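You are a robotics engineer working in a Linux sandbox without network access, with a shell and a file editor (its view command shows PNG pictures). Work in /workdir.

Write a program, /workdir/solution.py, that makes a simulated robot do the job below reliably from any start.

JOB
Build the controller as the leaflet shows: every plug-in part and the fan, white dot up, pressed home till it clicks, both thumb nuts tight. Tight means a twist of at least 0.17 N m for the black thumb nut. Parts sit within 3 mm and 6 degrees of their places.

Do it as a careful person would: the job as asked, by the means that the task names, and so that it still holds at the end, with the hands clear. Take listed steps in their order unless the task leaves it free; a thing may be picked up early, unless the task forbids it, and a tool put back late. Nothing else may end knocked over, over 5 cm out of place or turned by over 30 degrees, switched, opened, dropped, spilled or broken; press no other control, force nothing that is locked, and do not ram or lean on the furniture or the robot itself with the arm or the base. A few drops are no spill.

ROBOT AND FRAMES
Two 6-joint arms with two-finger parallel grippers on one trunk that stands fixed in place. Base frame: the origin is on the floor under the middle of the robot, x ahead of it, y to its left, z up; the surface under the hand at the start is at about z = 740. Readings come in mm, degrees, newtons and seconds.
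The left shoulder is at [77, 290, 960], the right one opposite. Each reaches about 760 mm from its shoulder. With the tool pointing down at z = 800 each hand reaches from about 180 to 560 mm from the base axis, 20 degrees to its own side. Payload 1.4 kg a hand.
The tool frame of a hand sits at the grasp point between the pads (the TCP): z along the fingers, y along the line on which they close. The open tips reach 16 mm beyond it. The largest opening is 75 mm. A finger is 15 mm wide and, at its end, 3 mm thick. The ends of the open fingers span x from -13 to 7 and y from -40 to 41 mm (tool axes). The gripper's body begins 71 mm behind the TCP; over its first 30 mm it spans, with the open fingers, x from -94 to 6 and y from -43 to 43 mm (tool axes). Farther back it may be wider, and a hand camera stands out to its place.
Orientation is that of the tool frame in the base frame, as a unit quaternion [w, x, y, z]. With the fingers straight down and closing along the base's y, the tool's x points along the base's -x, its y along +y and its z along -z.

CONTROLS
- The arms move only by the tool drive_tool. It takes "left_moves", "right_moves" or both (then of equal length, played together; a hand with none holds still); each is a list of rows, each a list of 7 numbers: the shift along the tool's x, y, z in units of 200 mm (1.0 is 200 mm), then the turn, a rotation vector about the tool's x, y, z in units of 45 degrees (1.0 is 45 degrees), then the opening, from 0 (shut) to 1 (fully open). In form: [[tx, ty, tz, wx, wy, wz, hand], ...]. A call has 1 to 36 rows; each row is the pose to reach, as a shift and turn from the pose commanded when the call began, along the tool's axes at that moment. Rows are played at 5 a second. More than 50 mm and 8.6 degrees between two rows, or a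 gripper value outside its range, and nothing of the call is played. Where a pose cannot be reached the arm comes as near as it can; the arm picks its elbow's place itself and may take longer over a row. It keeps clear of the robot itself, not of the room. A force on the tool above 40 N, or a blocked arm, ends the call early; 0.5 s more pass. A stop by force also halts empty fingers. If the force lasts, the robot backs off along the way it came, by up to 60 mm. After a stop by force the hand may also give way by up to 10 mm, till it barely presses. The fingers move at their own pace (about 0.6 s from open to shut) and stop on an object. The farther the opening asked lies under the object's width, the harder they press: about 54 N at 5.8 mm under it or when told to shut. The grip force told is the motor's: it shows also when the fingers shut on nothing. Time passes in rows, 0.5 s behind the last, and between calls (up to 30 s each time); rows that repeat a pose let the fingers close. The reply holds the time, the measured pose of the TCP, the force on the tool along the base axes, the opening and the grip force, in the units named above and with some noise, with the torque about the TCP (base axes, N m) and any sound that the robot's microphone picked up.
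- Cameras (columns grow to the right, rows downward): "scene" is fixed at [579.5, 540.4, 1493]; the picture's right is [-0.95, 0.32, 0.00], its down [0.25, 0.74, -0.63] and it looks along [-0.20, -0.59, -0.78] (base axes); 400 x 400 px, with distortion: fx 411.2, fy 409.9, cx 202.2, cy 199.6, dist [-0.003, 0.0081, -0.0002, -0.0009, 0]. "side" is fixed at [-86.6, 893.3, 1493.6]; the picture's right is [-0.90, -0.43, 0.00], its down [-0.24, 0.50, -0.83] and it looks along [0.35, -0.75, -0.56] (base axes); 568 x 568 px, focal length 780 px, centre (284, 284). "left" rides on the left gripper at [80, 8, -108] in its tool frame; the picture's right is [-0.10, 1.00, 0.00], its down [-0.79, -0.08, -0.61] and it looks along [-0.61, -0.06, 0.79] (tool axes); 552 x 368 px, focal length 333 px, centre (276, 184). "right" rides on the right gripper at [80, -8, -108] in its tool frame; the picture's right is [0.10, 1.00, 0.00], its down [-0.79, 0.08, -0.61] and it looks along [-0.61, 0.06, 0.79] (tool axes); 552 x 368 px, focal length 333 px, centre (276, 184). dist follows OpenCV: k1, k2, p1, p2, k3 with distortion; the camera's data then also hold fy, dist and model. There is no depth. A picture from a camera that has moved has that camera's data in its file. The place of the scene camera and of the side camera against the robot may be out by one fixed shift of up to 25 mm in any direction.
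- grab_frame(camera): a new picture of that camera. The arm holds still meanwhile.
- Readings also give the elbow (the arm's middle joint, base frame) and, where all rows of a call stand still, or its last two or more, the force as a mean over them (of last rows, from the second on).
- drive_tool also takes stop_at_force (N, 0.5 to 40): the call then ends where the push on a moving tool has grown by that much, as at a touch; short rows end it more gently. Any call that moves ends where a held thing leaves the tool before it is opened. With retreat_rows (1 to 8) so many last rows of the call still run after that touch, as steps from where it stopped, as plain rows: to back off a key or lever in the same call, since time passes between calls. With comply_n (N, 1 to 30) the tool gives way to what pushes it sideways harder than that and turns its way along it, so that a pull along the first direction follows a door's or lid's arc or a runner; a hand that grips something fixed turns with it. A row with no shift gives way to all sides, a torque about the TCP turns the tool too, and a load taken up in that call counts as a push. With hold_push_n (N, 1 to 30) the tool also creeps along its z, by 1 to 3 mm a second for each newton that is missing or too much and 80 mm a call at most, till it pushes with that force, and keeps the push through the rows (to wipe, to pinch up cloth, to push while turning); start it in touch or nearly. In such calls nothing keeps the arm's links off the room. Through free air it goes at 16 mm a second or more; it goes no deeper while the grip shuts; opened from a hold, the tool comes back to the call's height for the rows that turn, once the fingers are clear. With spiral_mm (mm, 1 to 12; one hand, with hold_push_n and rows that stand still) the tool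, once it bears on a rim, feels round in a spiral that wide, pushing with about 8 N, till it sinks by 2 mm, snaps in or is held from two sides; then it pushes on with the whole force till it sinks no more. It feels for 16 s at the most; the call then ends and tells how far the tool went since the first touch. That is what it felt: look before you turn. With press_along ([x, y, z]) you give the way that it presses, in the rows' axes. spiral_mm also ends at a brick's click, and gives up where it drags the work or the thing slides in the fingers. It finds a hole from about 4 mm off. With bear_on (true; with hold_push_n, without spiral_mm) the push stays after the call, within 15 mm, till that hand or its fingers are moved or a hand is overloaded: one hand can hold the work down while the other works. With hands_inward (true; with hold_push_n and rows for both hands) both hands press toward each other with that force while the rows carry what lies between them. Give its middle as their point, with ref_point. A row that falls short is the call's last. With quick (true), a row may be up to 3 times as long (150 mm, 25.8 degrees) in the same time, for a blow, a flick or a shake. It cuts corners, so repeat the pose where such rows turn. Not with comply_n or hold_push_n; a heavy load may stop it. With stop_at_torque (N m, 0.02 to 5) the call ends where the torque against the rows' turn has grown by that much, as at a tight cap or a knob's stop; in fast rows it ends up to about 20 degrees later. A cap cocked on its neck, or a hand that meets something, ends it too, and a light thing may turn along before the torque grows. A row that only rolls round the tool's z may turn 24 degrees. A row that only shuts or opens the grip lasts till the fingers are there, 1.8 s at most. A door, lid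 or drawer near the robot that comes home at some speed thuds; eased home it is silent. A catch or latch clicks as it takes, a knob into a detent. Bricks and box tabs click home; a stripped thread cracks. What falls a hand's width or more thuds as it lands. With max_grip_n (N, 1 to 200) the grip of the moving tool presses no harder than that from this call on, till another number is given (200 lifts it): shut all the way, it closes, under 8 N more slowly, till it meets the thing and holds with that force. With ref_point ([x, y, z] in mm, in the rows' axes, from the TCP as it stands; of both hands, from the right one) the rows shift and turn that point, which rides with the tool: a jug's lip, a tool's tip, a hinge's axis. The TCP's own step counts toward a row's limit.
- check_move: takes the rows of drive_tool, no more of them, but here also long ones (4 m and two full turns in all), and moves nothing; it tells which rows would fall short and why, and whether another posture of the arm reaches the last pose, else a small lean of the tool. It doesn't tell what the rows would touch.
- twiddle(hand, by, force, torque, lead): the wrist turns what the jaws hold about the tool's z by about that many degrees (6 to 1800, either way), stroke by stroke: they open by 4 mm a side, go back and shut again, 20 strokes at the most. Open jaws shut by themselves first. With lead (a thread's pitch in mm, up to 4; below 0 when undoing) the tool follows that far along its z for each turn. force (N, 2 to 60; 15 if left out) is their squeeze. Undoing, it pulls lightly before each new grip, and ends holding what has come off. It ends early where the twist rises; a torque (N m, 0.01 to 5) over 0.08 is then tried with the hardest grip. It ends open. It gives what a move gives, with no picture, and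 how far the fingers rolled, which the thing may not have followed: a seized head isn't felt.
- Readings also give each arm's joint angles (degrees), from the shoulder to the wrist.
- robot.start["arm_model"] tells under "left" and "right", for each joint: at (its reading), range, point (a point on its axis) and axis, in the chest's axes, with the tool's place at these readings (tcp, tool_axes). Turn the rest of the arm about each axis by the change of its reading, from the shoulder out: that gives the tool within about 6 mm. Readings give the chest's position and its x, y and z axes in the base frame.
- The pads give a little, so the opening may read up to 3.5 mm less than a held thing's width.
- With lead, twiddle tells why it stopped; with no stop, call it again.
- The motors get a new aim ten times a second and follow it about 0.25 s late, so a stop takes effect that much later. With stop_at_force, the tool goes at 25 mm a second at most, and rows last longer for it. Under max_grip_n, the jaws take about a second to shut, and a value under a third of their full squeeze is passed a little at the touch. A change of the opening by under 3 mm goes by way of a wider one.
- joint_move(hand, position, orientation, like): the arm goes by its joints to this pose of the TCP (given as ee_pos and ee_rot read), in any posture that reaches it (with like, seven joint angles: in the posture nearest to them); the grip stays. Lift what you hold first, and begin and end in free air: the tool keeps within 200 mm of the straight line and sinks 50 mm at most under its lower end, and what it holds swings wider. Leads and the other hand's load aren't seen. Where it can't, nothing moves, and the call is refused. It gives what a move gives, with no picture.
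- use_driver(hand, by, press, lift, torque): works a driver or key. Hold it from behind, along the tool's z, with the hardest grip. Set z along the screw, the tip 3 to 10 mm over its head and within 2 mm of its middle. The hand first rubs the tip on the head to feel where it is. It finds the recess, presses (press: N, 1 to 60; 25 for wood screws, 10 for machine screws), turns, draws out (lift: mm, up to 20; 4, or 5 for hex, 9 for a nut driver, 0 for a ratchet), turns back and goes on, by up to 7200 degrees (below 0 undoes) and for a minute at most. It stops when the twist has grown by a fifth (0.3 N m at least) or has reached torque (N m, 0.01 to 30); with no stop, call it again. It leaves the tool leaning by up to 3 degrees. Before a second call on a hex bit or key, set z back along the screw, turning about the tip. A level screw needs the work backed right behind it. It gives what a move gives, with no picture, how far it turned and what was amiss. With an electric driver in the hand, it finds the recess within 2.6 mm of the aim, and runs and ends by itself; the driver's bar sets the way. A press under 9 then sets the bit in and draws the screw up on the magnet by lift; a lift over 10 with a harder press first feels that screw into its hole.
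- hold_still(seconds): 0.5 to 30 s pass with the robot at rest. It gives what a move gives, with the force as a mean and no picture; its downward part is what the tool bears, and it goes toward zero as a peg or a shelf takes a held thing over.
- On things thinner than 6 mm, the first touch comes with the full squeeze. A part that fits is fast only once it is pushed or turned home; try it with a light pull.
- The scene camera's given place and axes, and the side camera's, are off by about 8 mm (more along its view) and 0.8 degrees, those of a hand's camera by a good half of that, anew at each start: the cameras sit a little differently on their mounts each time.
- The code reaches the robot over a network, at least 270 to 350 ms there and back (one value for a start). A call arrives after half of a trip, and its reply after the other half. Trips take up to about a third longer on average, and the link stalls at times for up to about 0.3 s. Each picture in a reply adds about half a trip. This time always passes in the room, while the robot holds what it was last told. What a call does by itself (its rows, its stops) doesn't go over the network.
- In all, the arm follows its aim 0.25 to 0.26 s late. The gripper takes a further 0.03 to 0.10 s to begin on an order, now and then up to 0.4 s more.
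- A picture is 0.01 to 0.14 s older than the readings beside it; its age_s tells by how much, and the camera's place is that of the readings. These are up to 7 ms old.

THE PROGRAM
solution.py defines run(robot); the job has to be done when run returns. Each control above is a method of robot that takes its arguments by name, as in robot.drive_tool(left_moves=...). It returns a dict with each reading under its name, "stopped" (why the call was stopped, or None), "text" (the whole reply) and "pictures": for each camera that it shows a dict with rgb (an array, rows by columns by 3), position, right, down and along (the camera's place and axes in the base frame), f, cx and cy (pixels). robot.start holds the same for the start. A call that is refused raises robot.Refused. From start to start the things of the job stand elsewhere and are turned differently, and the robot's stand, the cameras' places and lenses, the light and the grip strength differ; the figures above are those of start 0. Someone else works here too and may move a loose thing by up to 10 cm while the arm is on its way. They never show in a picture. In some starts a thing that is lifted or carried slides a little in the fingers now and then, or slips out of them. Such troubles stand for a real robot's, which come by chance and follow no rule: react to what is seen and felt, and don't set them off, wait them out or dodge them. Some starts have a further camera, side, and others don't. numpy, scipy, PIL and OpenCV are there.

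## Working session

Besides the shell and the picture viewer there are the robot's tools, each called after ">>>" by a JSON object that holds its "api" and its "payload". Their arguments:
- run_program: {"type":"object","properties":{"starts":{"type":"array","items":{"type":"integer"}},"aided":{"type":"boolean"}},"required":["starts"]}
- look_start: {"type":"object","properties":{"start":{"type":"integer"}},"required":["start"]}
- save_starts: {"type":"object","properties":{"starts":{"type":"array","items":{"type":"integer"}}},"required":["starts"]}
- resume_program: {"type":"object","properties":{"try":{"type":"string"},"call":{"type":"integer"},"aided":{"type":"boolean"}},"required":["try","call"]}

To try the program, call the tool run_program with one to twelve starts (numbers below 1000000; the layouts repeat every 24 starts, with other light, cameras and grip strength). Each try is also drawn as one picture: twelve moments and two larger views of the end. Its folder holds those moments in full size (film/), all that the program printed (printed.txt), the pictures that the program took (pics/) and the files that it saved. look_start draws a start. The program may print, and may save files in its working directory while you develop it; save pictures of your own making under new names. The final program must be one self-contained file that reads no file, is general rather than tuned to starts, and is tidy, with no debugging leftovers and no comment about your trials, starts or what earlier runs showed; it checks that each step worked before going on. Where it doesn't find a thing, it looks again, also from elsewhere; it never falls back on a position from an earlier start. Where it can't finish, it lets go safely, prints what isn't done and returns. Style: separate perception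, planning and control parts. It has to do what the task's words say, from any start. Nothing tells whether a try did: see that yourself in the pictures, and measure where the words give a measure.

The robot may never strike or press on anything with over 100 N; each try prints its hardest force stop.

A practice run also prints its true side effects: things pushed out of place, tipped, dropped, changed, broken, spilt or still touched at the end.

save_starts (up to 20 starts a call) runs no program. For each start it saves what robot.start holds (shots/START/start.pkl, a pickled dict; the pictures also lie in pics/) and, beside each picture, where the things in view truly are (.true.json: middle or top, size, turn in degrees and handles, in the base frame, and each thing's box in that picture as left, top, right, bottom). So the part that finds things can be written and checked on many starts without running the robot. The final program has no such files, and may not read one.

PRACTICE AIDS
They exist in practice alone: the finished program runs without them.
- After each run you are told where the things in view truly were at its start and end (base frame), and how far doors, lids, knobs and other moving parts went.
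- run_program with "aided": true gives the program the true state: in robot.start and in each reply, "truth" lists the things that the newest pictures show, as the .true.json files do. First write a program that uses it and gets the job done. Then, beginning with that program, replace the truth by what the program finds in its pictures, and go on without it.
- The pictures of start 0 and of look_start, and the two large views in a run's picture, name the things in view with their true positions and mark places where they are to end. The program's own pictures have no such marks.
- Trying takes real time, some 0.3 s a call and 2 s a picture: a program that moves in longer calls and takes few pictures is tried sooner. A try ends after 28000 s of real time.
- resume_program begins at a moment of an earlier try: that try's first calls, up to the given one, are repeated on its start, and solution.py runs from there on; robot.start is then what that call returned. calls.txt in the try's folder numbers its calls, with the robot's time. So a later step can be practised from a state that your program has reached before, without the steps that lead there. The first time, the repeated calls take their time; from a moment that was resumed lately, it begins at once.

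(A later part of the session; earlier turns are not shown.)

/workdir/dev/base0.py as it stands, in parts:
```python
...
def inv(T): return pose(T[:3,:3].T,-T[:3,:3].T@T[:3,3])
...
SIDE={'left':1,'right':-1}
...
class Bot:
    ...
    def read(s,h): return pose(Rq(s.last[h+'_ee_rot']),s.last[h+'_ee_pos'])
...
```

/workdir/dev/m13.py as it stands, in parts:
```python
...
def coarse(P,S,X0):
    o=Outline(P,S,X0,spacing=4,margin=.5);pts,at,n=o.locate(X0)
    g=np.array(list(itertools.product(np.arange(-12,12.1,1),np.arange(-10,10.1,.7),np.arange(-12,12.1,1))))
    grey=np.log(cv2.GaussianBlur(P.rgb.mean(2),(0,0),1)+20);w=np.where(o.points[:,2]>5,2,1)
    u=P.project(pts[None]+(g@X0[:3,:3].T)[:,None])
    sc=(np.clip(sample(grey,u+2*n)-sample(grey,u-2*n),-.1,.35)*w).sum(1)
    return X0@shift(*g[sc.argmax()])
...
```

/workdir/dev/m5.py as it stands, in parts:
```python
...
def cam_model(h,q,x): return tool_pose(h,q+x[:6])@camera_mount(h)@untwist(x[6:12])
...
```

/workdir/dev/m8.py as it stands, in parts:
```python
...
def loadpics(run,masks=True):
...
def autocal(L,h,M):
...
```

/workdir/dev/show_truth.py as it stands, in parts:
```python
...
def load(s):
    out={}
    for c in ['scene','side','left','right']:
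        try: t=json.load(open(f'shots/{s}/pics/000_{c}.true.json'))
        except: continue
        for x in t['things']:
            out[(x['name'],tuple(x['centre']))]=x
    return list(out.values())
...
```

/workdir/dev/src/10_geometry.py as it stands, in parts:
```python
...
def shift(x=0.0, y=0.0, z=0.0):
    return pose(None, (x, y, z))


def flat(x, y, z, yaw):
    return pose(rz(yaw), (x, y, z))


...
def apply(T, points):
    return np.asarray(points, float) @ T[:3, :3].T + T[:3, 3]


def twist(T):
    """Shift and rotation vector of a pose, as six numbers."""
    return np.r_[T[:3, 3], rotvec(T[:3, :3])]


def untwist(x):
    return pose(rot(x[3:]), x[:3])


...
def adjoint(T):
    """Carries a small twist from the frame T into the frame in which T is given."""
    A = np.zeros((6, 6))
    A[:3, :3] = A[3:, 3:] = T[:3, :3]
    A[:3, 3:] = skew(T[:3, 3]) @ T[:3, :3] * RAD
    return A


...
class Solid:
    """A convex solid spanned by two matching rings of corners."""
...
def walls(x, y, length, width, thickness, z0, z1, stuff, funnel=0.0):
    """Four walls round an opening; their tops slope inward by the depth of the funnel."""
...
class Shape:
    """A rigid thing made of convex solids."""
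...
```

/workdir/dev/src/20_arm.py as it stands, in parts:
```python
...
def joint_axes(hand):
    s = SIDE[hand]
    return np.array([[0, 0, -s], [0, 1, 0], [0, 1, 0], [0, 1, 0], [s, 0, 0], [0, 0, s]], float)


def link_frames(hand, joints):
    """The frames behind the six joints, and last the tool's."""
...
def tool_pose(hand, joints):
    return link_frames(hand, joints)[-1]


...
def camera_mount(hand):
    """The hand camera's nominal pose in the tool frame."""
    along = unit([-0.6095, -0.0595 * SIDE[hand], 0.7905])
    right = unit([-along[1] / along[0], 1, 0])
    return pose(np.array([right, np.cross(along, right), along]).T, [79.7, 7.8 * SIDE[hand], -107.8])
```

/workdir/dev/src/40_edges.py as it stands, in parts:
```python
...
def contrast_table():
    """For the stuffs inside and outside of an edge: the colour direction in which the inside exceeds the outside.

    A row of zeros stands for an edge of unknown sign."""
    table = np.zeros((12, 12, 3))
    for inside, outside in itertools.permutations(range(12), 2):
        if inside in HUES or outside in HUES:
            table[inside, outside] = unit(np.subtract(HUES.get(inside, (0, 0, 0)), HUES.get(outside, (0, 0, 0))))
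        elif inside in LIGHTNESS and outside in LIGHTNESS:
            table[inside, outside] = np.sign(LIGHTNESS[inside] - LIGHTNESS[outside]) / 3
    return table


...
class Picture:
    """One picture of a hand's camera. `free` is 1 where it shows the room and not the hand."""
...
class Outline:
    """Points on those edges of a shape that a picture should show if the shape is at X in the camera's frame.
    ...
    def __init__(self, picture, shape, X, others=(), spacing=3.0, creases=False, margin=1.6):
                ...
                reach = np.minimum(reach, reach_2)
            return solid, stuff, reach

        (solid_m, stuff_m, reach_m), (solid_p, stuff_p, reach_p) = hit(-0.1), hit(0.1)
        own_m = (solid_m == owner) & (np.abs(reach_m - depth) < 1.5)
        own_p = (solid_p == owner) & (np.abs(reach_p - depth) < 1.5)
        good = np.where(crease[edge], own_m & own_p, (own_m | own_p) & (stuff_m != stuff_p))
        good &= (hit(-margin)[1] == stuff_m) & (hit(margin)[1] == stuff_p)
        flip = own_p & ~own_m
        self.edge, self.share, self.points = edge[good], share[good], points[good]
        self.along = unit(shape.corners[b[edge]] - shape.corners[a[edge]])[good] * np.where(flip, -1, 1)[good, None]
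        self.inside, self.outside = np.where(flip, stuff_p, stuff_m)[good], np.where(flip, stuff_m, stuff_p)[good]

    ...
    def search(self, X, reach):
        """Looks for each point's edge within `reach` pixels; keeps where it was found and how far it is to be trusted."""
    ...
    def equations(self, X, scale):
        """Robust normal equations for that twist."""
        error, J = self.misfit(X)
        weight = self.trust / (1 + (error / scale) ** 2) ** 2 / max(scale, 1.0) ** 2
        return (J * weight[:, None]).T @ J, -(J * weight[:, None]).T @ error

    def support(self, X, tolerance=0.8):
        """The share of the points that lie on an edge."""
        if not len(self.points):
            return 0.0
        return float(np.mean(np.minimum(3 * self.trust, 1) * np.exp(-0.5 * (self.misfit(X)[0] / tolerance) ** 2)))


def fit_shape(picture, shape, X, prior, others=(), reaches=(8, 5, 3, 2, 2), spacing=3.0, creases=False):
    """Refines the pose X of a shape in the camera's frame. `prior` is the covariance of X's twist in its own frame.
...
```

View /workdir/pics/m.png

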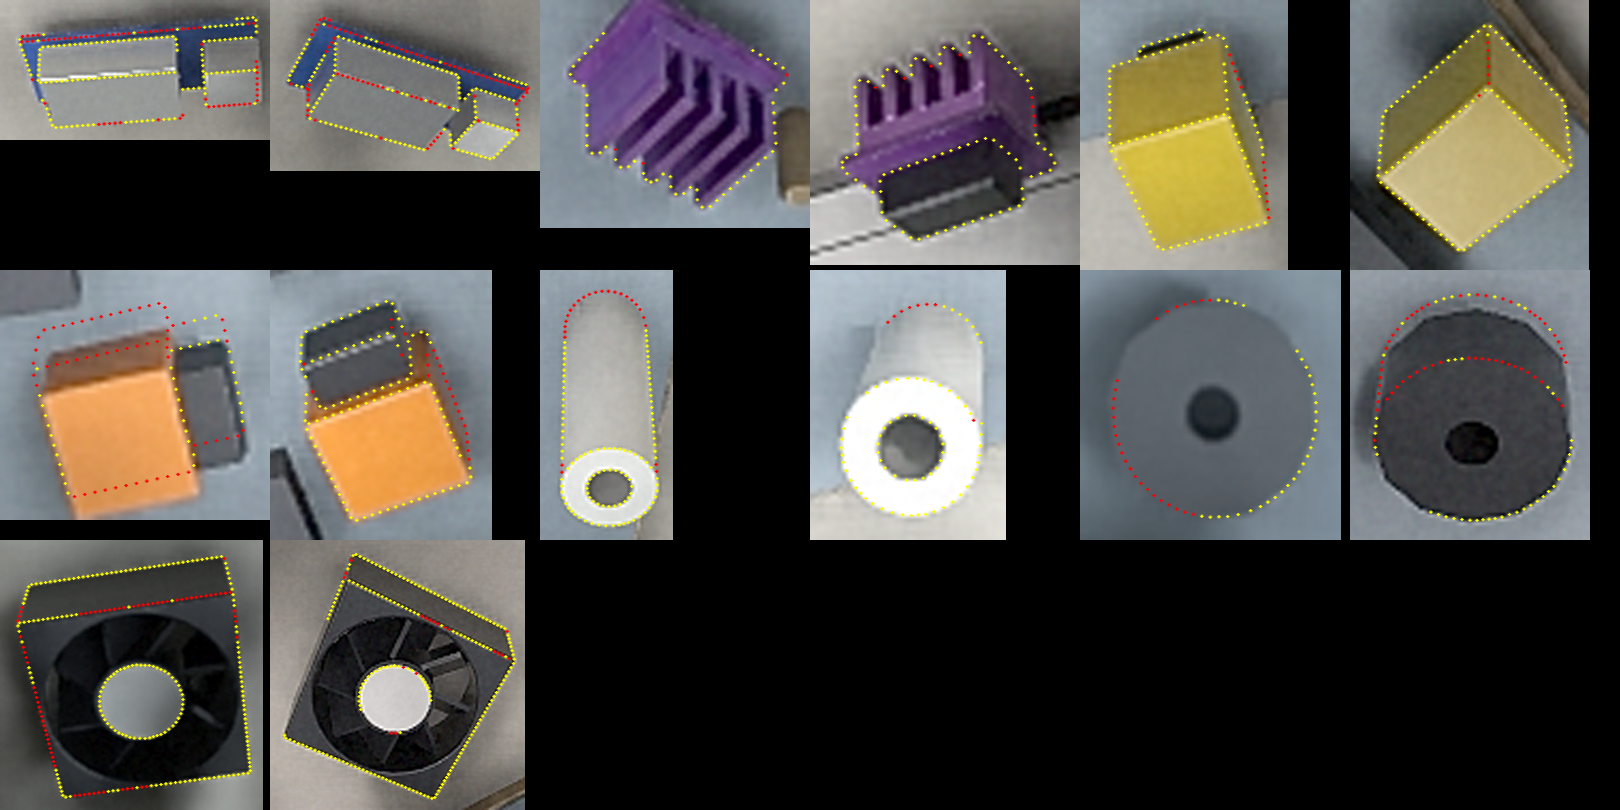

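```bash
cd /workdir; cat > dev/src/30_shapes.py <<'E'
# ======================================================================================================================
# The shapes of the things
# ======================================================================================================================

OTHER, GREEN, BLACK, GREY, METAL, WHITE, YELLOW, ORANGE, RED, PURPLE, BLUE, HOLE, MIRROR = range(13)

# Plugs (length, width) by kind of part, and the sockets on the board as (kind, x, y, yaw) in the leaflet's order.
PLUGS = {'processor': (42, 8), 'driver': (8, 16), 'fuse': (14, 4.4), 'relay': (13, 9), 'terminal': (12, 8)}
SOCKETS = [('processor', -44, 34.3, 0), ('driver', 6, -32, 0), ('driver', -30, -32, 0), ('driver', -66, -32, 0),
           ('fuse', 54, 2.1, 0), ('relay', 52, 36.3, 0), ('terminal', 44, -36, 0), ('terminal', 80, -36, 0)]
PLUG_HEIGHT, SOCKET_HEIGHT = 6.5, 7.0
POSTS = [(92, 6), (-92, 6)]
POST_TOP, STANDOFF = 71.5, 9.2
BOARD_THICKNESS, BRIDGE_THICKNESS = 1.6, 3.0
HEAT_SINK = (10, 10, 26, 20)
SPACER_LENGTH, NUT_HEIGHT, FAN_HEIGHT = 44.0, 14.0, 20.0


def dot(x, y, diameter, z, stuff, facing=1):
    return rod(x, y, diameter, z, z + 0.02 * facing, stuff, 12 if diameter < 12 else 24)


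def board_shape():
    x, y, size, height = HEAT_SINK
    solids = [box(0, 0, 203.5, 111.6, -BOARD_THICKNESS, 0, GREEN), box(x, y, size, size, 0, height, MIRROR)]
    for kind, x, y, _ in SOCKETS:
        solids += walls(x, y, PLUGS[kind][0] + 5.45, PLUGS[kind][1] + 5.45, 2.2, 0, SOCKET_HEIGHT, BLACK, 0.75)
    return Shape(solids + [dot(x, y, 6.9, 0, HOLE) for x, y in POSTS])


def post_solids():
    return [rod(x, y, 5.9, STANDOFF, POST_TOP - 1, METAL, 12) for x, y in POSTS]


def base_shape():
    solids = [box(0, 0, 216, 126, -6.8, 0, GREY), box(0, -60.25, 216.05, 5.95, -4.5, 0.8, YELLOW)]
    solids += [rod(x, y, 7.8, 0, STANDOFF, METAL, 6, 30) for x in (-88.2, 0, 88.2) for y in (-47.2, 47.2)]
    return Shape(solids + [rod(x, y, 11.6, 0, STANDOFF, METAL, 6, 30) for x, y in POSTS] + post_solids())


def bridge_shape():
    solids = [box(0, 0, 204, 50, -BRIDGE_THICKNESS, 0, WHITE), dot(0, 0, 33.8, 0, OTHER)]
    return Shape(solids + [dot(x, 0, 7, 0, HOLE) for x, _ in POSTS] + walls(0, 0, 46.5, 46.5, 2.8, 0, 6, WHITE, 0.8))


def holders_shape():
    """The empty holders that are fixed on the mat."""
    places = [('fuse', -50, -60), ('terminal', 0, -60), ('terminal', 50, -60), ('driver', -50, 0), ('driver', 0, 0),
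              ('driver', 50, 0), ('processor', -20, 55), ('relay', 55, 55)]
    return Shape([wall for kind, x, y in places
                  for wall in walls(x, y, PLUGS[kind][0] + 17.5, PLUGS[kind][1] + 17.5, 8.25, 0, 6, BLACK, 0.75)])


def finger_shape(opening):
    sections = ((16, -4.5, 6.5, 0.15, 2.8), (-11.2, -28.1, 7.2, 0.5, 7.4), (-47, -74, 8.2, 1.7, 21.8))
    solids = []
    for s in (1, -1):
        rings = [[(x, s * (opening / 2 + y), z) for x, y in ((x0, y0), (x1, y0), (x1, y1), (x0, y1))] for z, x0, x1, y0, y1 in sections]
        solids += [Solid(a, b, BLACK) for a, b in zip(rings, rings[1:])]
    return Shape(solids)


E
sed -i 's/np.zeros((12, 12, 3))/np.zeros((MIRROR + 1, MIRROR + 1, 3))/; s/permutations(range(12), 2)/permutations(range(MIRROR), 2)/' dev/src/40_edges.py
python3 - <<'E'
s=open('/workdir/dev/src/40_edges.py').read()
s=s.replace("        flip = own_p & ~own_m\n","        good &= (stuff_m != MIRROR) & (stuff_p != MIRROR)\n        flip = own_p & ~own_m\n")
open('/workdir/dev/src/40_edges.py','w').write(s)
E
cat > dev/m15.py <<'E'
from m8 import *
from m13 import coarse
LM=dict(board=(board_shape(),shift(32,140,9.6)),base=(base_shape(),shift(0,0,6.8)),holders=(holders_shape(),shift(-205,100,0)),bridge=(bridge_shape(),shift(236,-34,11)))
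OUT={}
for run,c in(('005_start0',(411,-73)),('006_start3',(361,-23)),('006_start13',(361,-73)),('007_start18',(361,-73))):
    L=loadpics(run);M=flat(*c,749,-90)
    for h in HANDS:
        Lh=[l for l in L if l['cam']==h]
        if len(Lh)<8: continue
        p=dict(Lh[0]['pic']);p['rgb']=np.percentile([l['pic']['rgb'] for l in Lh],75,axis=0);P=Picture(p);P.free[235:]=0;S=finger_shape(75)
        F,_,o=fit_shape(P,S,coarse(P,S,inv(camera_mount(h))),np.diag([9,9,9,.01,.01,.01]),reaches=(3,2,2),spacing=1.5)
        x=autocal(L,h,M);D=[]
        for l in Lh:
            C=cam_model(h,l['q'][h],x);C0=C;K=np.linalg.inv(np.diag([25,25,25,1,1,1.]));Hs=None
            for r in(8,5,3,2,2):
                os=[(n,Outline(l['P'],S,inv(C)@M@o,[(S2,inv(C)@M@o2) for n2,(S2,o2) in LM.items() if n2=='base' and n!='base']),M@o) for n,(S,o) in LM.items()]
                os=[(n,o,O) for n,o,O in os if len(o.points)>30]
                for n,o,O in os: o.search(inv(C)@O,r)
                for sc in(r,r/2,r/3):
                    Hs=np.zeros((6,6));g=np.zeros(6)
                    for n,o,O in os:
                        H,b=o.equations(inv(C)@O,sc);A=-adjoint(inv(O)@C);Hs+=A.T@H@A;g+=A.T@b
                    C=C@untwist(np.linalg.solve(Hs+K,g-K@twist(inv(C0)@C)))
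            sup={n:round(o.support(inv(C)@O),2) for n,o,O in os}
            if os and max(sup.values())>.6: D.append(dict(q=l['q'][h],C=C,H=Hs,sup=sup,f=l['f']))
        OUT[run,h]=(F,D);print(run,h,len(D),len(Lh),{n:np.median([d['sup'][n] for d in D if n in d['sup']]) for n in LM})
pickle.dump(OUT,open('dev/cams.pkl','wb'))
E
python3 dev/m15.py 2>&1 | grep start
cat > dev/m16.py <<'E'
from lib import *
OUT=pickle.load(open('dev/cams.pkl','rb'))
def torque(h,q):
    F=link_frames(h,q);A=joint_axes(h)
    ms=[(1,[0,0,132],1.5),(2,[122,0,50],1.0),(3,[20,0,-50],.45),(4,[0,0,-20],.4),(5,[0,0,-70],.7)]
    t=np.zeros(6)
    for k,c,m in ms:
        p=apply(F[k],c)
        for j in range(k+1): t[j]+=np.cross(p-F[j][:3,3],[0,0,-9.81*m])@(F[j][:3,:3]@A[j])/1000
    return t
def jac(h,q,C):
    F=link_frames(h,q);return np.array([adjoint(inv(C)@F[j])@np.r_[0,0,0,joint_axes(h)[j]] for j in range(6)]).T
def feats(h,d,which):
    q=d['q'];C=tool_pose(h,q)@d['M'];J=jac(h,q,C);F=link_frames(h,q);t=torque(h,q);qq=(q-d['qm'])*RAD
    B={'o':(J,[2.]*6),'m':(np.eye(6),[1.5]*3+[.3]*3),'w':(adjoint(inv(C))[:,:3],[.5]*3),'g':(J*t,[.2,.1,.2,.5,.5,.5]),'l':(J*qq,[1.]*6),'q':(J*qq**2,[1.]*6),'s':(J*np.tanh(t/.1),[.2]*6),
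       'b':(adjoint(inv(C)@shift(60,300*SIDE[h],920)),[2.]*3+[.5]*3),'k':(np.hstack([adjoint(inv(C)@F[j]) for j in range(5)]),([1.]*3+[.3]*3)*5),
       'G':(np.hstack([adjoint(inv(C)@F[j])[:,3:]*(F[j][:3,:3].T@np.cross(F[5][:3,3]-F[j][:3,3],[0,0,-1]))/300 for j in (0,1,2)]),[.5]*9)}
    return np.hstack([B[k][0] for k in which]),np.concatenate([B[k][1] for k in which]),J
if __name__=='__main__':
  for which in('omw','omwg','omwl','omwlq','omws','omwb','omwk','omwG','omwgl','omwglk'):
    tot=[];loo=[];xs=[]
    for (run,h),(F,D) in OUT.items():
        qm=np.mean([d['q'] for d in D],0);A=[];y=[];Cv=[]
        for d in D:
            d['M']=inv(F);d['qm']=qm;a,pr,J=feats(h,d,which);A.append(a)
            Cv.append(np.linalg.inv(d['H']/1.+np.eye(6)*1e-3)+J@J.T*.1**2+np.diag([.2]*3+[.03]*3)**2)
        x=np.zeros(len(pr));y=[]
        # linearise about the offset solution
        o=np.zeros(6)
        for it in range(2):
            y=[twist(inv(tool_pose(h,d['q']+o)@d['M'])@d['C'])+a[:,:6]@o for d,a in zip(D,A)]
            N=np.diag(1/pr**2)+sum(a.T@np.linalg.solve(c,a) for a,c in zip(A,Cv));b=sum(a.T@np.linalg.solve(c,v) for a,c,v in zip(A,Cv,y));x=np.linalg.solve(N,b);o=x[:6]
        xs.append(x)
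        for a,c,v,d in zip(A,Cv,y,D):
            xl=np.linalg.solve(N-a.T@np.linalg.solve(c,a),b-a.T@np.linalg.solve(c,v));e=v-a@xl
            tot.append(e@np.linalg.solve(c,e))
            if np.linalg.eigvalsh(d['H'])[0]>5: loo.append(adjoint(inv(F))@e)
    print(which,'chi2',np.median(tot).round(1),np.mean(tot).round(1),'loo rms at TCP',np.sqrt(np.mean(np.square(loo),0)),len(loo))
    if which in('omwg','omwl'): print(np.array(xs)[:,np.r_[0:9,15:21]])
E
python3 dev/m16.py
```

```text
Traceback (most recent call last):
  File "/workdir/dev/m16.py", line 2, in <module>
    OUT=pickle.load(open('dev/cams.pkl','rb'))
                    ~~~~^^^^^^^^^^^^^^^^^^^^^
FileNotFoundError: [Errno 2] No such file or directory: 'dev/cams.pkl'
```

```bash
cd /workdir; ls; ls dev dev/src runs; wc -l dev/src/*.py dev/*.py
```

```text
dev
pics
runs
shots
show_truth.py
solution.py
start0
dev:
base0.py
board.pkl
cal0.pkl
cal18.pkl
fingers.pkl
k0.py
lib.py
m1.py
m10.py
m11.py
m12.py
m13.py
m14.py
m15.py
m16.py
m2.py
m3.py
m4.py
m5.py
m6.py
m7.py
m8.py
m9.py
mask_005_start0_left.npy
mask_005_start0_right.npy
mask_006_start13_left.npy
mask_006_start13_right.npy
mask_006_start3_left.npy
mask_006_start3_right.npy
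others.pkl
sheet.py
show_truth.py
src
t1.py
t2.py
t3.py
t4.py

dev/src:
00_head.py
10_geometry.py
20_arm.py
30_shapes.py
40_edges.py

runs:
002_start1
004_start0
005_start0
006_start13
006_start3
007_start18
008_start3
   11 dev/src/00_head.py
  186 dev/src/10_geometry.py
   57 dev/src/20_arm.py
   62 dev/src/30_shapes.py
  171 dev/src/40_edges.py
   88 dev/base0.py
   26 dev/k0.py
   20 dev/lib.py
   24 dev/m1.py
   11 dev/m10.py
   43 dev/m11.py
   43 dev/m12.py
   42 dev/m13.py
   49 dev/m14.py
   27 dev/m15.py
   39 dev/m16.py
   35 dev/m2.py
   15 dev/m3.py
   56 dev/m4.py
   34 dev/m5.py
   40 dev/m6.py
   40 dev/m7.py
   43 dev/m8.py
   16 dev/m9.py
   12 dev/sheet.py
   13 dev/show_truth.py
   29 dev/t1.py
   40 dev/t2.py
   51 dev/t3.py
   46 dev/t4.py
 1369 total
```

```bash
cd /workdir/dev; cat src/00_head.py src/10_geometry.py src/20_arm.py
```

```text
"""Builds the sorter controller as its leaflet shows.

Layout of this file: geometry, the arms' kinematics, shapes of the things, perception, planning, control, the job.
Lengths are in mm and angles in degrees; a pose is a 4 x 4 matrix.
"""
import itertools

import cv2
import numpy as np
from scipy.optimize import least_squares

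# ======================================================================================================================
# Geometry
# ======================================================================================================================

RAD = np.pi / 180
UP = np.array([0.0, 0.0, 1.0])


def rot(vector):
    return cv2.Rodrigues(np.asarray(vector, float) * RAD)[0]


def rx(angle):
    return rot([angle, 0, 0])


def ry(angle):
    return rot([0, angle, 0])


def rz(angle):
    return rot([0, 0, angle])


def rotvec(R):
    v = np.array([R[2, 1] - R[1, 2], R[0, 2] - R[2, 0], R[1, 0] - R[0, 1]]) / 2
    s, c = np.linalg.norm(v), (np.trace(R) - 1) / 2
    if s < 1e-4:
        return v / RAD if c > 0 else cv2.Rodrigues(np.ascontiguousarray(R))[0].ravel() / RAD
    return v * (np.arctan2(s, c) / s / RAD)


def pose(R=None, p=(0, 0, 0)):
    T = np.eye(4)
    T[:3, 3] = p
    if R is not None:
        T[:3, :3] = R
    return T


def shift(x=0.0, y=0.0, z=0.0):
    return pose(None, (x, y, z))


def flat(x, y, z, yaw):
    return pose(rz(yaw), (x, y, z))


def inv(T):
    return pose(T[:3, :3].T, -T[:3, :3].T @ T[:3, 3])


def apply(T, points):
    return np.asarray(points, float) @ T[:3, :3].T + T[:3, 3]


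def twist(T):
    """Shift and rotation vector of a pose, as six numbers."""
    return np.r_[T[:3, 3], rotvec(T[:3, :3])]


def untwist(x):
    return pose(rot(x[3:]), x[:3])


def skew(v):
    return np.array([[0, -v[2], v[1]], [v[2], 0, -v[0]], [-v[1], v[0], 0]])


def adjoint(T):
    """Carries a small twist from the frame T into the frame in which T is given."""
    A = np.zeros((6, 6))
    A[:3, :3] = A[3:, 3:] = T[:3, :3]
    A[:3, 3:] = skew(T[:3, 3]) @ T[:3, :3] * RAD
    return A


def unit(v):
    v = np.asarray(v, float)
    return v / np.maximum(np.linalg.norm(v, axis=-1, keepdims=True), 1e-12)


def wrap(angle, period=360.0):
    return (angle + period / 2) % period - period / 2


def yaw_of(T):
    return np.arctan2(T[1, 0], T[0, 0]) / RAD


def angle_between(a, b):
    return np.arccos(np.clip(unit(a) @ unit(b), -1, 1)) / RAD


def turn_onto(a, b):
    """The shortest rotation that takes direction a to direction b."""
    axis = np.cross(a, b)
    if np.linalg.norm(axis) < 1e-9:
        axis = np.cross(a, [0.3, 0.5, 0.8])
    return rot(unit(axis) * angle_between(a, b))


def blend(A, B, share):
    return pose(A[:3, :3] @ rot(share * rotvec(A[:3, :3].T @ B[:3, :3])), A[:3, 3] + share * (B[:3, 3] - A[:3, 3]))


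def from_quaternion(q):
    w, x, y, z = unit(q)
    return np.eye(3) + 2 * w * skew([x, y, z]) + 2 * skew([x, y, z]) @ skew([x, y, z])


class Solid:
    """A convex solid spanned by two matching rings of corners."""

    def __init__(self, ring_a, ring_b, stuff):
        n = len(ring_a)
        self.stuff = stuff
        self.corners = np.array([*ring_a, *ring_b], float)
        faces = [list(range(n)), list(range(n, 2 * n))] + [[i, (i + 1) % n, n + (i + 1) % n, n + i] for i in range(n)]
        middle = self.corners.mean(0)
        self.planes = []
        for face in faces:
            ring = self.corners[face]
            normal = unit(np.cross(ring, np.roll(ring, -1, 0)).sum(0))
            normal *= np.sign(normal @ (ring.mean(0) - middle))
            self.planes.append([*normal, (ring @ normal).max()])
        self.edges = []
        for i in range(n):
            j = (i + 1) % n
            self.edges += [(i, j, 0, 2 + i), (n + i, n + j, 1, 2 + i), (j, n + j, 2 + i, 2 + j)]


def prism(outline, z0, z1, stuff):
    return Solid([(x, y, z0) for x, y in outline], [(x, y, z1) for x, y in outline], stuff)


def box(x, y, length, width, z0, z1, stuff):
    return prism([(x + i * length / 2, y + j * width / 2) for i, j in ((1, 1), (-1, 1), (-1, -1), (1, -1))], z0, z1, stuff)


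def rod(x, y, diameter, z0, z1, stuff, sides=16, turn=0.0):
    angles = np.arange(sides) * 2 * np.pi / sides + turn * RAD
    return prism(np.c_[x + diameter / 2 * np.cos(angles), y + diameter / 2 * np.sin(angles)], z0, z1, stuff)


def walls(x, y, length, width, thickness, z0, z1, stuff, funnel=0.0):
    """Four walls round an opening; their tops slope inward by the depth of the funnel."""
    section = ((0, z0), (thickness, z0), (thickness, z1 - funnel), (0, z1))
    solids = []
    for s in (1, -1):
        solids.append(Solid(*[[(x + e * length / 2, y + s * (width / 2 - d), z) for d, z in section] for e in (1, -1)], stuff))
        solids.append(Solid(*[[(x + s * (length / 2 - d), y + e * width / 2, z) for d, z in section] for e in (1, -1)], stuff))
    return solids


class Shape:
    """A rigid thing made of convex solids."""

    def __init__(self, solids):
        self.solids = solids
        self.stuff = np.array([s.stuff for s in solids] + [OTHER])
        self.corners = np.vstack([s.corners for s in solids])
        self.planes = np.vstack([s.planes for s in solids])
        self.first_plane = np.cumsum([0] + [len(s.planes) for s in solids])[:-1]
        first_corner = np.cumsum([0] + [len(s.corners) for s in solids])
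        self.edges = np.vstack([np.array(s.edges) + [c, c, p, p] for s, c, p in zip(solids, first_corner, self.first_plane)])
        self.edge_owner = np.concatenate([np.full(len(s.edges), k) for k, s in enumerate(solids)])
        self.low, self.high = self.corners.min(0), self.corners.max(0)
        self.middle = (self.low + self.high) / 2

    def cast(self, origin, rays):
        """For each ray from the origin: the solid that it hits first (-1 for none), and at which multiple of the ray."""
        slope = (self.planes[:, :3] @ rays.T).astype(np.float32)
        slope[np.abs(slope) < 1e-9] = 1e-9
        t = (self.planes[:, 3] - self.planes[:, :3] @ origin).astype(np.float32)[:, None] / slope
        enter = np.maximum.reduceat(np.where(slope < 0, t, -np.inf), self.first_plane)
        leave = np.minimum.reduceat(np.where(slope > 0, t, np.inf), self.first_plane)
        enter[(enter > leave) | (enter < 0)] = np.inf
        depth = enter.min(0)
        return np.where(np.isfinite(depth), enter.argmin(0), -1), depth

    def distance(self, points):
        """A lower bound of each point's distance from the shape; below zero inside."""
        return np.maximum.reduceat(self.planes[:, :3] @ points.T - self.planes[:, 3:], self.first_plane).min(0)


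# ======================================================================================================================
# The arms' kinematics
# ======================================================================================================================

HANDS = ('left', 'right')
SIDE = {'left': 1, 'right': -1}
DOWN = np.diag([-1.0, 1.0, -1.0])
SQUARE_POSTURE = np.array([0, 0, 90, 90, 90, 0.0])
JOINT_LOW = np.array([-148, -88, 2, -88, 2, -118.0])
JOINT_HIGH = np.array([173, 118, 175, 88, 178, 118.0])
WRIST_IN_TOOL = np.array([-44.0, 0.0, -166.3])
UPPER_ARM, FOREARM, WRIST_LINK = 264.0, np.array([245.0, 0.0, 60.0]), 74.0


def joint_axes(hand):
    s = SIDE[hand]
    return np.array([[0, 0, -s], [0, 1, 0], [0, 1, 0], [0, 1, 0], [s, 0, 0], [0, 0, s]], float)


def link_frames(hand, joints):
    """The frames behind the six joints, and last the tool's."""
    offsets = ([60, 300 * SIDE[hand], 960], [20, 0, 0], [0, 0, UPPER_ARM], FOREARM, [0, 0, -WRIST_LINK], [0, 0, 0])
    T, frames = np.eye(4), []
    for axis, offset, angle in zip(joint_axes(hand), offsets, joints - SQUARE_POSTURE):
        T = T @ pose(rot(axis * angle), offset)
        frames.append(T)
    return frames + [T @ pose(DOWN, -DOWN @ WRIST_IN_TOOL)]


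def tool_pose(hand, joints):
    return link_frames(hand, joints)[-1]


def joints_for(hand, T):
    """The joint angles (elbow up) that put the tool at T, whatever their limits; None if it is too far."""
    s = SIDE[hand]
    wrist = T[:3, 3] + T[:3, :3] @ WRIST_IN_TOOL - [60, 300 * s, 960]
    heading = np.arctan2(wrist[1], wrist[0]) / RAD
    M = rz(-heading) @ T[:3, :3] @ DOWN
    pitch, swing, roll = np.arctan2(M[0, 2], M[2, 2]), np.arcsin(np.clip(-M[1, 2], -1, 1)), np.arctan2(M[1, 0], M[1, 1])
    out = np.hypot(wrist[0], wrist[1]) - 20 + WRIST_LINK * np.sin(pitch)
    rise = wrist[2] + WRIST_LINK * np.cos(pitch)
    span, forearm = np.hypot(out, rise), np.linalg.norm(FOREARM)
    if not 40 < span < UPPER_ARM + forearm - 0.5:
        return None
    shoulder = np.arctan2(out, rise) - np.arccos((UPPER_ARM ** 2 + span ** 2 - forearm ** 2) / (2 * UPPER_ARM * span))
    elbow = np.arccos((span ** 2 - UPPER_ARM ** 2 - forearm ** 2) / (2 * UPPER_ARM * forearm)) - np.arctan2(FOREARM[0], FOREARM[2])
    return SQUARE_POSTURE + np.array([-s * heading * RAD, shoulder, elbow, pitch - shoulder - elbow, s * swing, s * roll]) / RAD


def camera_mount(hand):
    """The hand camera's nominal pose in the tool frame."""
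    along = unit([-0.6095, -0.0595 * SIDE[hand], 0.7905])
    right = unit([-along[1] / along[0], 1, 0])
    return pose(np.array([right, np.cross(along, right), along]).T, [79.7, 7.8 * SIDE[hand], -107.8])
```

```bash
cd /workdir/dev; cat src/30_shapes.py src/40_edges.py
```

```text
# ======================================================================================================================
# The shapes of the things
# ======================================================================================================================

OTHER, GREEN, BLACK, GREY, METAL, WHITE, YELLOW, ORANGE, RED, PURPLE, BLUE, HOLE, MIRROR = range(13)

# Plugs (length, width) by kind of part, and the sockets on the board as (kind, x, y, yaw) in the leaflet's order.
PLUGS = {'processor': (42, 8), 'driver': (8, 16), 'fuse': (14, 4.4), 'relay': (13, 9), 'terminal': (12, 8)}
SOCKETS = [('processor', -44, 34.3, 0), ('driver', 6, -32, 0), ('driver', -30, -32, 0), ('driver', -66, -32, 0),
           ('fuse', 54, 2.1, 0), ('relay', 52, 36.3, 0), ('terminal', 44, -36, 0), ('terminal', 80, -36, 0)]
PLUG_HEIGHT, SOCKET_HEIGHT = 6.5, 7.0
POSTS = [(92, 6), (-92, 6)]
POST_TOP, STANDOFF = 71.5, 9.2
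BOARD_THICKNESS, BRIDGE_THICKNESS = 1.6, 3.0
HEAT_SINK = (10, 10, 26, 20)
SPACER_LENGTH, NUT_HEIGHT, FAN_HEIGHT = 44.0, 14.0, 20.0


def dot(x, y, diameter, z, stuff, facing=1):
    return rod(x, y, diameter, z, z + 0.02 * facing, stuff, 12 if diameter < 12 else 24)


def board_shape():
    x, y, size, height = HEAT_SINK
    solids = [box(0, 0, 203.5, 111.6, -BOARD_THICKNESS, 0, GREEN), box(x, y, size, size, 0, height, MIRROR)]
    for kind, x, y, _ in SOCKETS:
        solids += walls(x, y, PLUGS[kind][0] + 5.45, PLUGS[kind][1] + 5.45, 2.2, 0, SOCKET_HEIGHT, BLACK, 0.75)
    return Shape(solids + [dot(x, y, 6.9, 0, HOLE) for x, y in POSTS])


def post_solids():
    return [rod(x, y, 5.9, STANDOFF, POST_TOP - 1, METAL, 12) for x, y in POSTS]


def base_shape():
    solids = [box(0, 0, 216, 126, -6.8, 0, GREY), box(0, -60.25, 216.05, 5.95, -4.5, 0.8, YELLOW)]
    solids += [rod(x, y, 7.8, 0, STANDOFF, METAL, 6, 30) for x in (-88.2, 0, 88.2) for y in (-47.2, 47.2)]
    return Shape(solids + [rod(x, y, 11.6, 0, STANDOFF, METAL, 6, 30) for x, y in POSTS] + post_solids())


def bridge_shape():
    solids = [box(0, 0, 204, 50, -BRIDGE_THICKNESS, 0, WHITE), dot(0, 0, 33.8, 0, OTHER)]
    return Shape(solids + [dot(x, 0, 7, 0, HOLE) for x, _ in POSTS] + walls(0, 0, 46.5, 46.5, 2.8, 0, 6, WHITE, 0.8))


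def holders_shape():
    """The empty holders that are fixed on the mat."""
    places = [('fuse', -50, -60), ('terminal', 0, -60), ('terminal', 50, -60), ('driver', -50, 0), ('driver', 0, 0),
              ('driver', 50, 0), ('processor', -20, 55), ('relay', 55, 55)]
    return Shape([wall for kind, x, y in places
                  for wall in walls(x, y, PLUGS[kind][0] + 17.5, PLUGS[kind][1] + 17.5, 8.25, 0, 6, BLACK, 0.75)])


def finger_shape(opening):
    sections = ((16, -4.5, 6.5, 0.15, 2.8), (-11.2, -28.1, 7.2, 0.5, 7.4), (-47, -74, 8.2, 1.7, 21.8))
    solids = []
    for s in (1, -1):
        rings = [[(x, s * (opening / 2 + y), z) for x, y in ((x0, y0), (x1, y0), (x1, y1), (x0, y1))] for z, x0, x1, y0, y1 in sections]
        solids += [Solid(a, b, BLACK) for a, b in zip(rings, rings[1:])]
    return Shape(solids)


# ======================================================================================================================
# Perception: fitting shapes to the edges in pictures
# ======================================================================================================================

HUES = {GREEN: (-0.65, 1, -0.35), YELLOW: (0.6, 0.4, -1), ORANGE: (1, -0.3, -0.7), RED: (1, -0.6, -0.4),
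        PURPLE: (0.45, -1, 0.55), BLUE: (-0.6, -0.4, 1)}
LIGHTNESS = {BLACK: 0, HOLE: 0, GREY: 1, OTHER: 2, WHITE: 3}


def contrast_table():
    """For the stuffs inside and outside of an edge: the colour direction in which the inside exceeds the outside.

    A row of zeros stands for an edge of unknown sign."""
    table = np.zeros((MIRROR + 1, MIRROR + 1, 3))
    for inside, outside in itertools.permutations(range(MIRROR), 2):
        if inside in HUES or outside in HUES:
            table[inside, outside] = unit(np.subtract(HUES.get(inside, (0, 0, 0)), HUES.get(outside, (0, 0, 0))))
        elif inside in LIGHTNESS and outside in LIGHTNESS:
            table[inside, outside] = np.sign(LIGHTNESS[inside] - LIGHTNESS[outside]) / 3
    return table


CONTRAST = contrast_table()


def sample(image, pixels):
    pixels = np.asarray(pixels, np.float32)
    grid = pixels.reshape(len(pixels), -1, 2)
    found = cv2.remap(image, grid[..., 0], grid[..., 1], cv2.INTER_LINEAR, borderMode=cv2.BORDER_REPLICATE)
    return found.reshape(pixels.shape[:-1] + image.shape[2:])


class Picture:
    """One picture of a hand's camera. `free` is 1 where it shows the room and not the hand."""

    def __init__(self, data):
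        self.rgb = np.asarray(data['rgb'], np.float32)
        self.smooth = cv2.GaussianBlur(self.rgb, (0, 0), 0.6)
        self.f = float(data['f'])
        self.centre = np.array([data['cx'], data['cy']]) - 0.5
        self.height, self.width = self.rgb.shape[:2]
        self.free = np.ones((self.height, self.width), np.float32)

    def project(self, points):
        points = np.asarray(points)
        return points[..., :2] / np.maximum(points[..., 2:], 1.0) * self.f + self.centre

    def rays(self, pixels):
        pixels = np.asarray(pixels, float)
        return np.concatenate([(pixels - self.centre) / self.f, np.ones(pixels.shape[:-1] + (1,))], -1)

    def shows(self, pixels, border=2):
        pixels = np.asarray(pixels)
        inside = (pixels > border).all(-1) & (pixels < [self.width - 1 - border, self.height - 1 - border]).all(-1)
        return inside & (sample(self.free, pixels) > 0.99) if len(pixels) else inside


class Outline:
    """Points on those edges of a shape that a picture should show if the shape is at X in the camera's frame.

    `others` are (shape, pose in the camera's frame) of things that may hide it or lie behind it."""

    def __init__(self, picture, shape, X, others=(), spacing=3.0, creases=False, margin=1.6):
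        self.picture = picture
        eye = inv(X)[:3, 3]
        facing = shape.planes[:, :3] @ eye > shape.planes[:, 3]
        a, b, f, g = shape.edges.T
        crease = facing[f] & facing[g] & ((shape.planes[f, :3] * shape.planes[g, :3]).sum(1) < 0.3) & creases
        corners = apply(X, shape.corners)
        pixels = picture.project(corners)
        chosen = np.flatnonzero(((facing[f] != facing[g]) | crease) & (corners[a, 2] > 30) & (corners[b, 2] > 30))
        lengths = np.minimum(np.linalg.norm(pixels[a[chosen]] - pixels[b[chosen]], axis=1), 900)
        counts = np.diff(np.round(np.r_[0, np.cumsum(lengths)] / spacing)).astype(int)
        edge = np.repeat(chosen, counts)
        share = (np.arange(len(edge)) - np.repeat(np.cumsum(counts) - counts, counts) + 0.5) / np.repeat(counts, counts)
        points = shape.corners[a[edge]] + share[:, None] * (shape.corners[b[edge]] - shape.corners[a[edge]])
        at = picture.project(apply(X, points))
        seen = picture.shows(at)
        edge, share, points, at = edge[seen], share[seen], points[seen], at[seen]
        normal = unit(pixels[b[edge]] - pixels[a[edge]])[:, ::-1] * [1, -1]
        depth = apply(X, points)[:, 2]
        owner = shape.edge_owner[edge]

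        def hit(offset):
            rays = picture.rays(at + offset * normal)
            solid, reach = shape.cast(eye, rays @ X[:3, :3])
            stuff = shape.stuff[solid]
            for other, Y in others:
                solid_2, reach_2 = other.cast(inv(Y)[:3, 3], rays @ Y[:3, :3])
                nearer = reach_2 < reach
                solid, stuff = np.where(nearer, -2, solid), np.where(nearer, other.stuff[solid_2], stuff)
                reach = np.minimum(reach, reach_2)
            return solid, stuff, reach

        (solid_m, stuff_m, reach_m), (solid_p, stuff_p, reach_p) = hit(-0.1), hit(0.1)
        own_m = (solid_m == owner) & (np.abs(reach_m - depth) < 1.5)
        own_p = (solid_p == owner) & (np.abs(reach_p - depth) < 1.5)
        good = np.where(crease[edge], own_m & own_p, (own_m | own_p) & (stuff_m != stuff_p))
        good &= (hit(-margin)[1] == stuff_m) & (hit(margin)[1] == stuff_p)
        good &= (stuff_m != MIRROR) & (stuff_p != MIRROR)
        flip = own_p & ~own_m
        self.edge, self.share, self.points = edge[good], share[good], points[good]
        self.along = unit(shape.corners[b[edge]] - shape.corners[a[edge]])[good] * np.where(flip, -1, 1)[good, None]
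        self.inside, self.outside = np.where(flip, stuff_p, stuff_m)[good], np.where(flip, stuff_m, stuff_p)[good]

    def locate(self, X):
        """The points in the camera's frame, their pixels, and the outward normals in the picture."""
        points = apply(X, self.points)
        at = self.picture.project(points)
        ahead = self.picture.project(points + self.along @ X[:3, :3].T)
        return points, at, unit(ahead - at)[:, ::-1] * [1, -1]

    def search(self, X, reach):
        """Looks for each point's edge within `reach` pixels; keeps where it was found and how far it is to be trusted."""
        _, at, normal = self.locate(X)
        if not len(at):
            self.found, self.normal, self.trust = at, normal, np.zeros(0)
            return
        steps = np.arange(-reach - 1.5, reach + 1.51, 0.5)
        line = at[:, None] + steps[None, :, None] * normal[:, None]
        side = (normal[:, ::-1] * [1, -1])[:, None] * 0.8
        profile = (sample(self.picture.smooth, line - side) + sample(self.picture.smooth, line + side)) / 2
        drop = profile[:, :-4] - profile[:, 4:]
        direction = CONTRAST[self.inside, self.outside]
        signed = np.abs(direction).sum(1) > 0
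        response = np.where(signed[:, None], (drop * direction[:, None]).sum(2), np.linalg.norm(drop, axis=2) / np.sqrt(3))
        middle, offsets = response[:, 1:-1], steps[3:-3]
        peaks = (middle >= response[:, :-2]) & (middle > response[:, 2:]) & self.picture.shows(line[:, 3:-3])
        strength = np.where(peaks, np.maximum(middle, 0), 0)
        k = (np.sqrt(strength) * np.exp(-0.5 * (offsets / reach) ** 2)).argmax(1)
        rows = np.arange(len(k))
        before, peak, after = response[rows, k], response[rows, k + 1], response[rows, k + 2]
        fine = np.clip(0.25 * (before - after) / np.minimum(before - 2 * peak + after, -1e-6), -0.5, 0.5)
        self.found, self.normal = at + (offsets[k] + fine)[:, None] * normal, normal
        self.trust = np.clip((strength[rows, k] - 3) / 12, 0, 1)

    def misfit(self, X):
        """Each point's distance from its edge in pixels, and its change with a twist of the shape in its own frame."""
        points = apply(X, self.points)
        error = ((self.picture.project(points) - self.found) * self.normal).sum(1)
        pull = np.c_[self.normal, -(self.normal * points[:, :2]).sum(1) / points[:, 2]] * (self.picture.f / points[:, 2:])
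        pull = pull @ X[:3, :3]
        return error, np.c_[pull, np.cross(self.points, pull) * RAD]

    def equations(self, X, scale):
        """Robust normal equations for that twist."""
        error, J = self.misfit(X)
        weight = self.trust / (1 + (error / scale) ** 2) ** 2 / max(scale, 1.0) ** 2
        return (J * weight[:, None]).T @ J, -(J * weight[:, None]).T @ error

    def support(self, X, tolerance=0.8):
        """The share of the points that lie on an edge."""
        if not len(self.points):
            return 0.0
        return float(np.mean(np.minimum(3 * self.trust, 1) * np.exp(-0.5 * (self.misfit(X)[0] / tolerance) ** 2)))


def fit_shape(picture, shape, X, prior, others=(), reaches=(8, 5, 3, 2, 2), spacing=3.0, creases=False):
    """Refines the pose X of a shape in the camera's frame. `prior` is the covariance of X's twist in its own frame.

    Returns the pose, the information that the picture gives about it, and the outline."""
    start, stiffness = X, np.linalg.inv(prior)
    for reach in reaches:
        outline = Outline(picture, shape, X, others, spacing, creases)
        outline.search(X, reach)
        for scale in (reach, reach / 2, reach / 3):
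            H, g = outline.equations(X, scale)
            X = X @ untwist(np.linalg.solve(H + stiffness, g - stiffness @ twist(inv(start) @ X)))
    return X, H, outline
```

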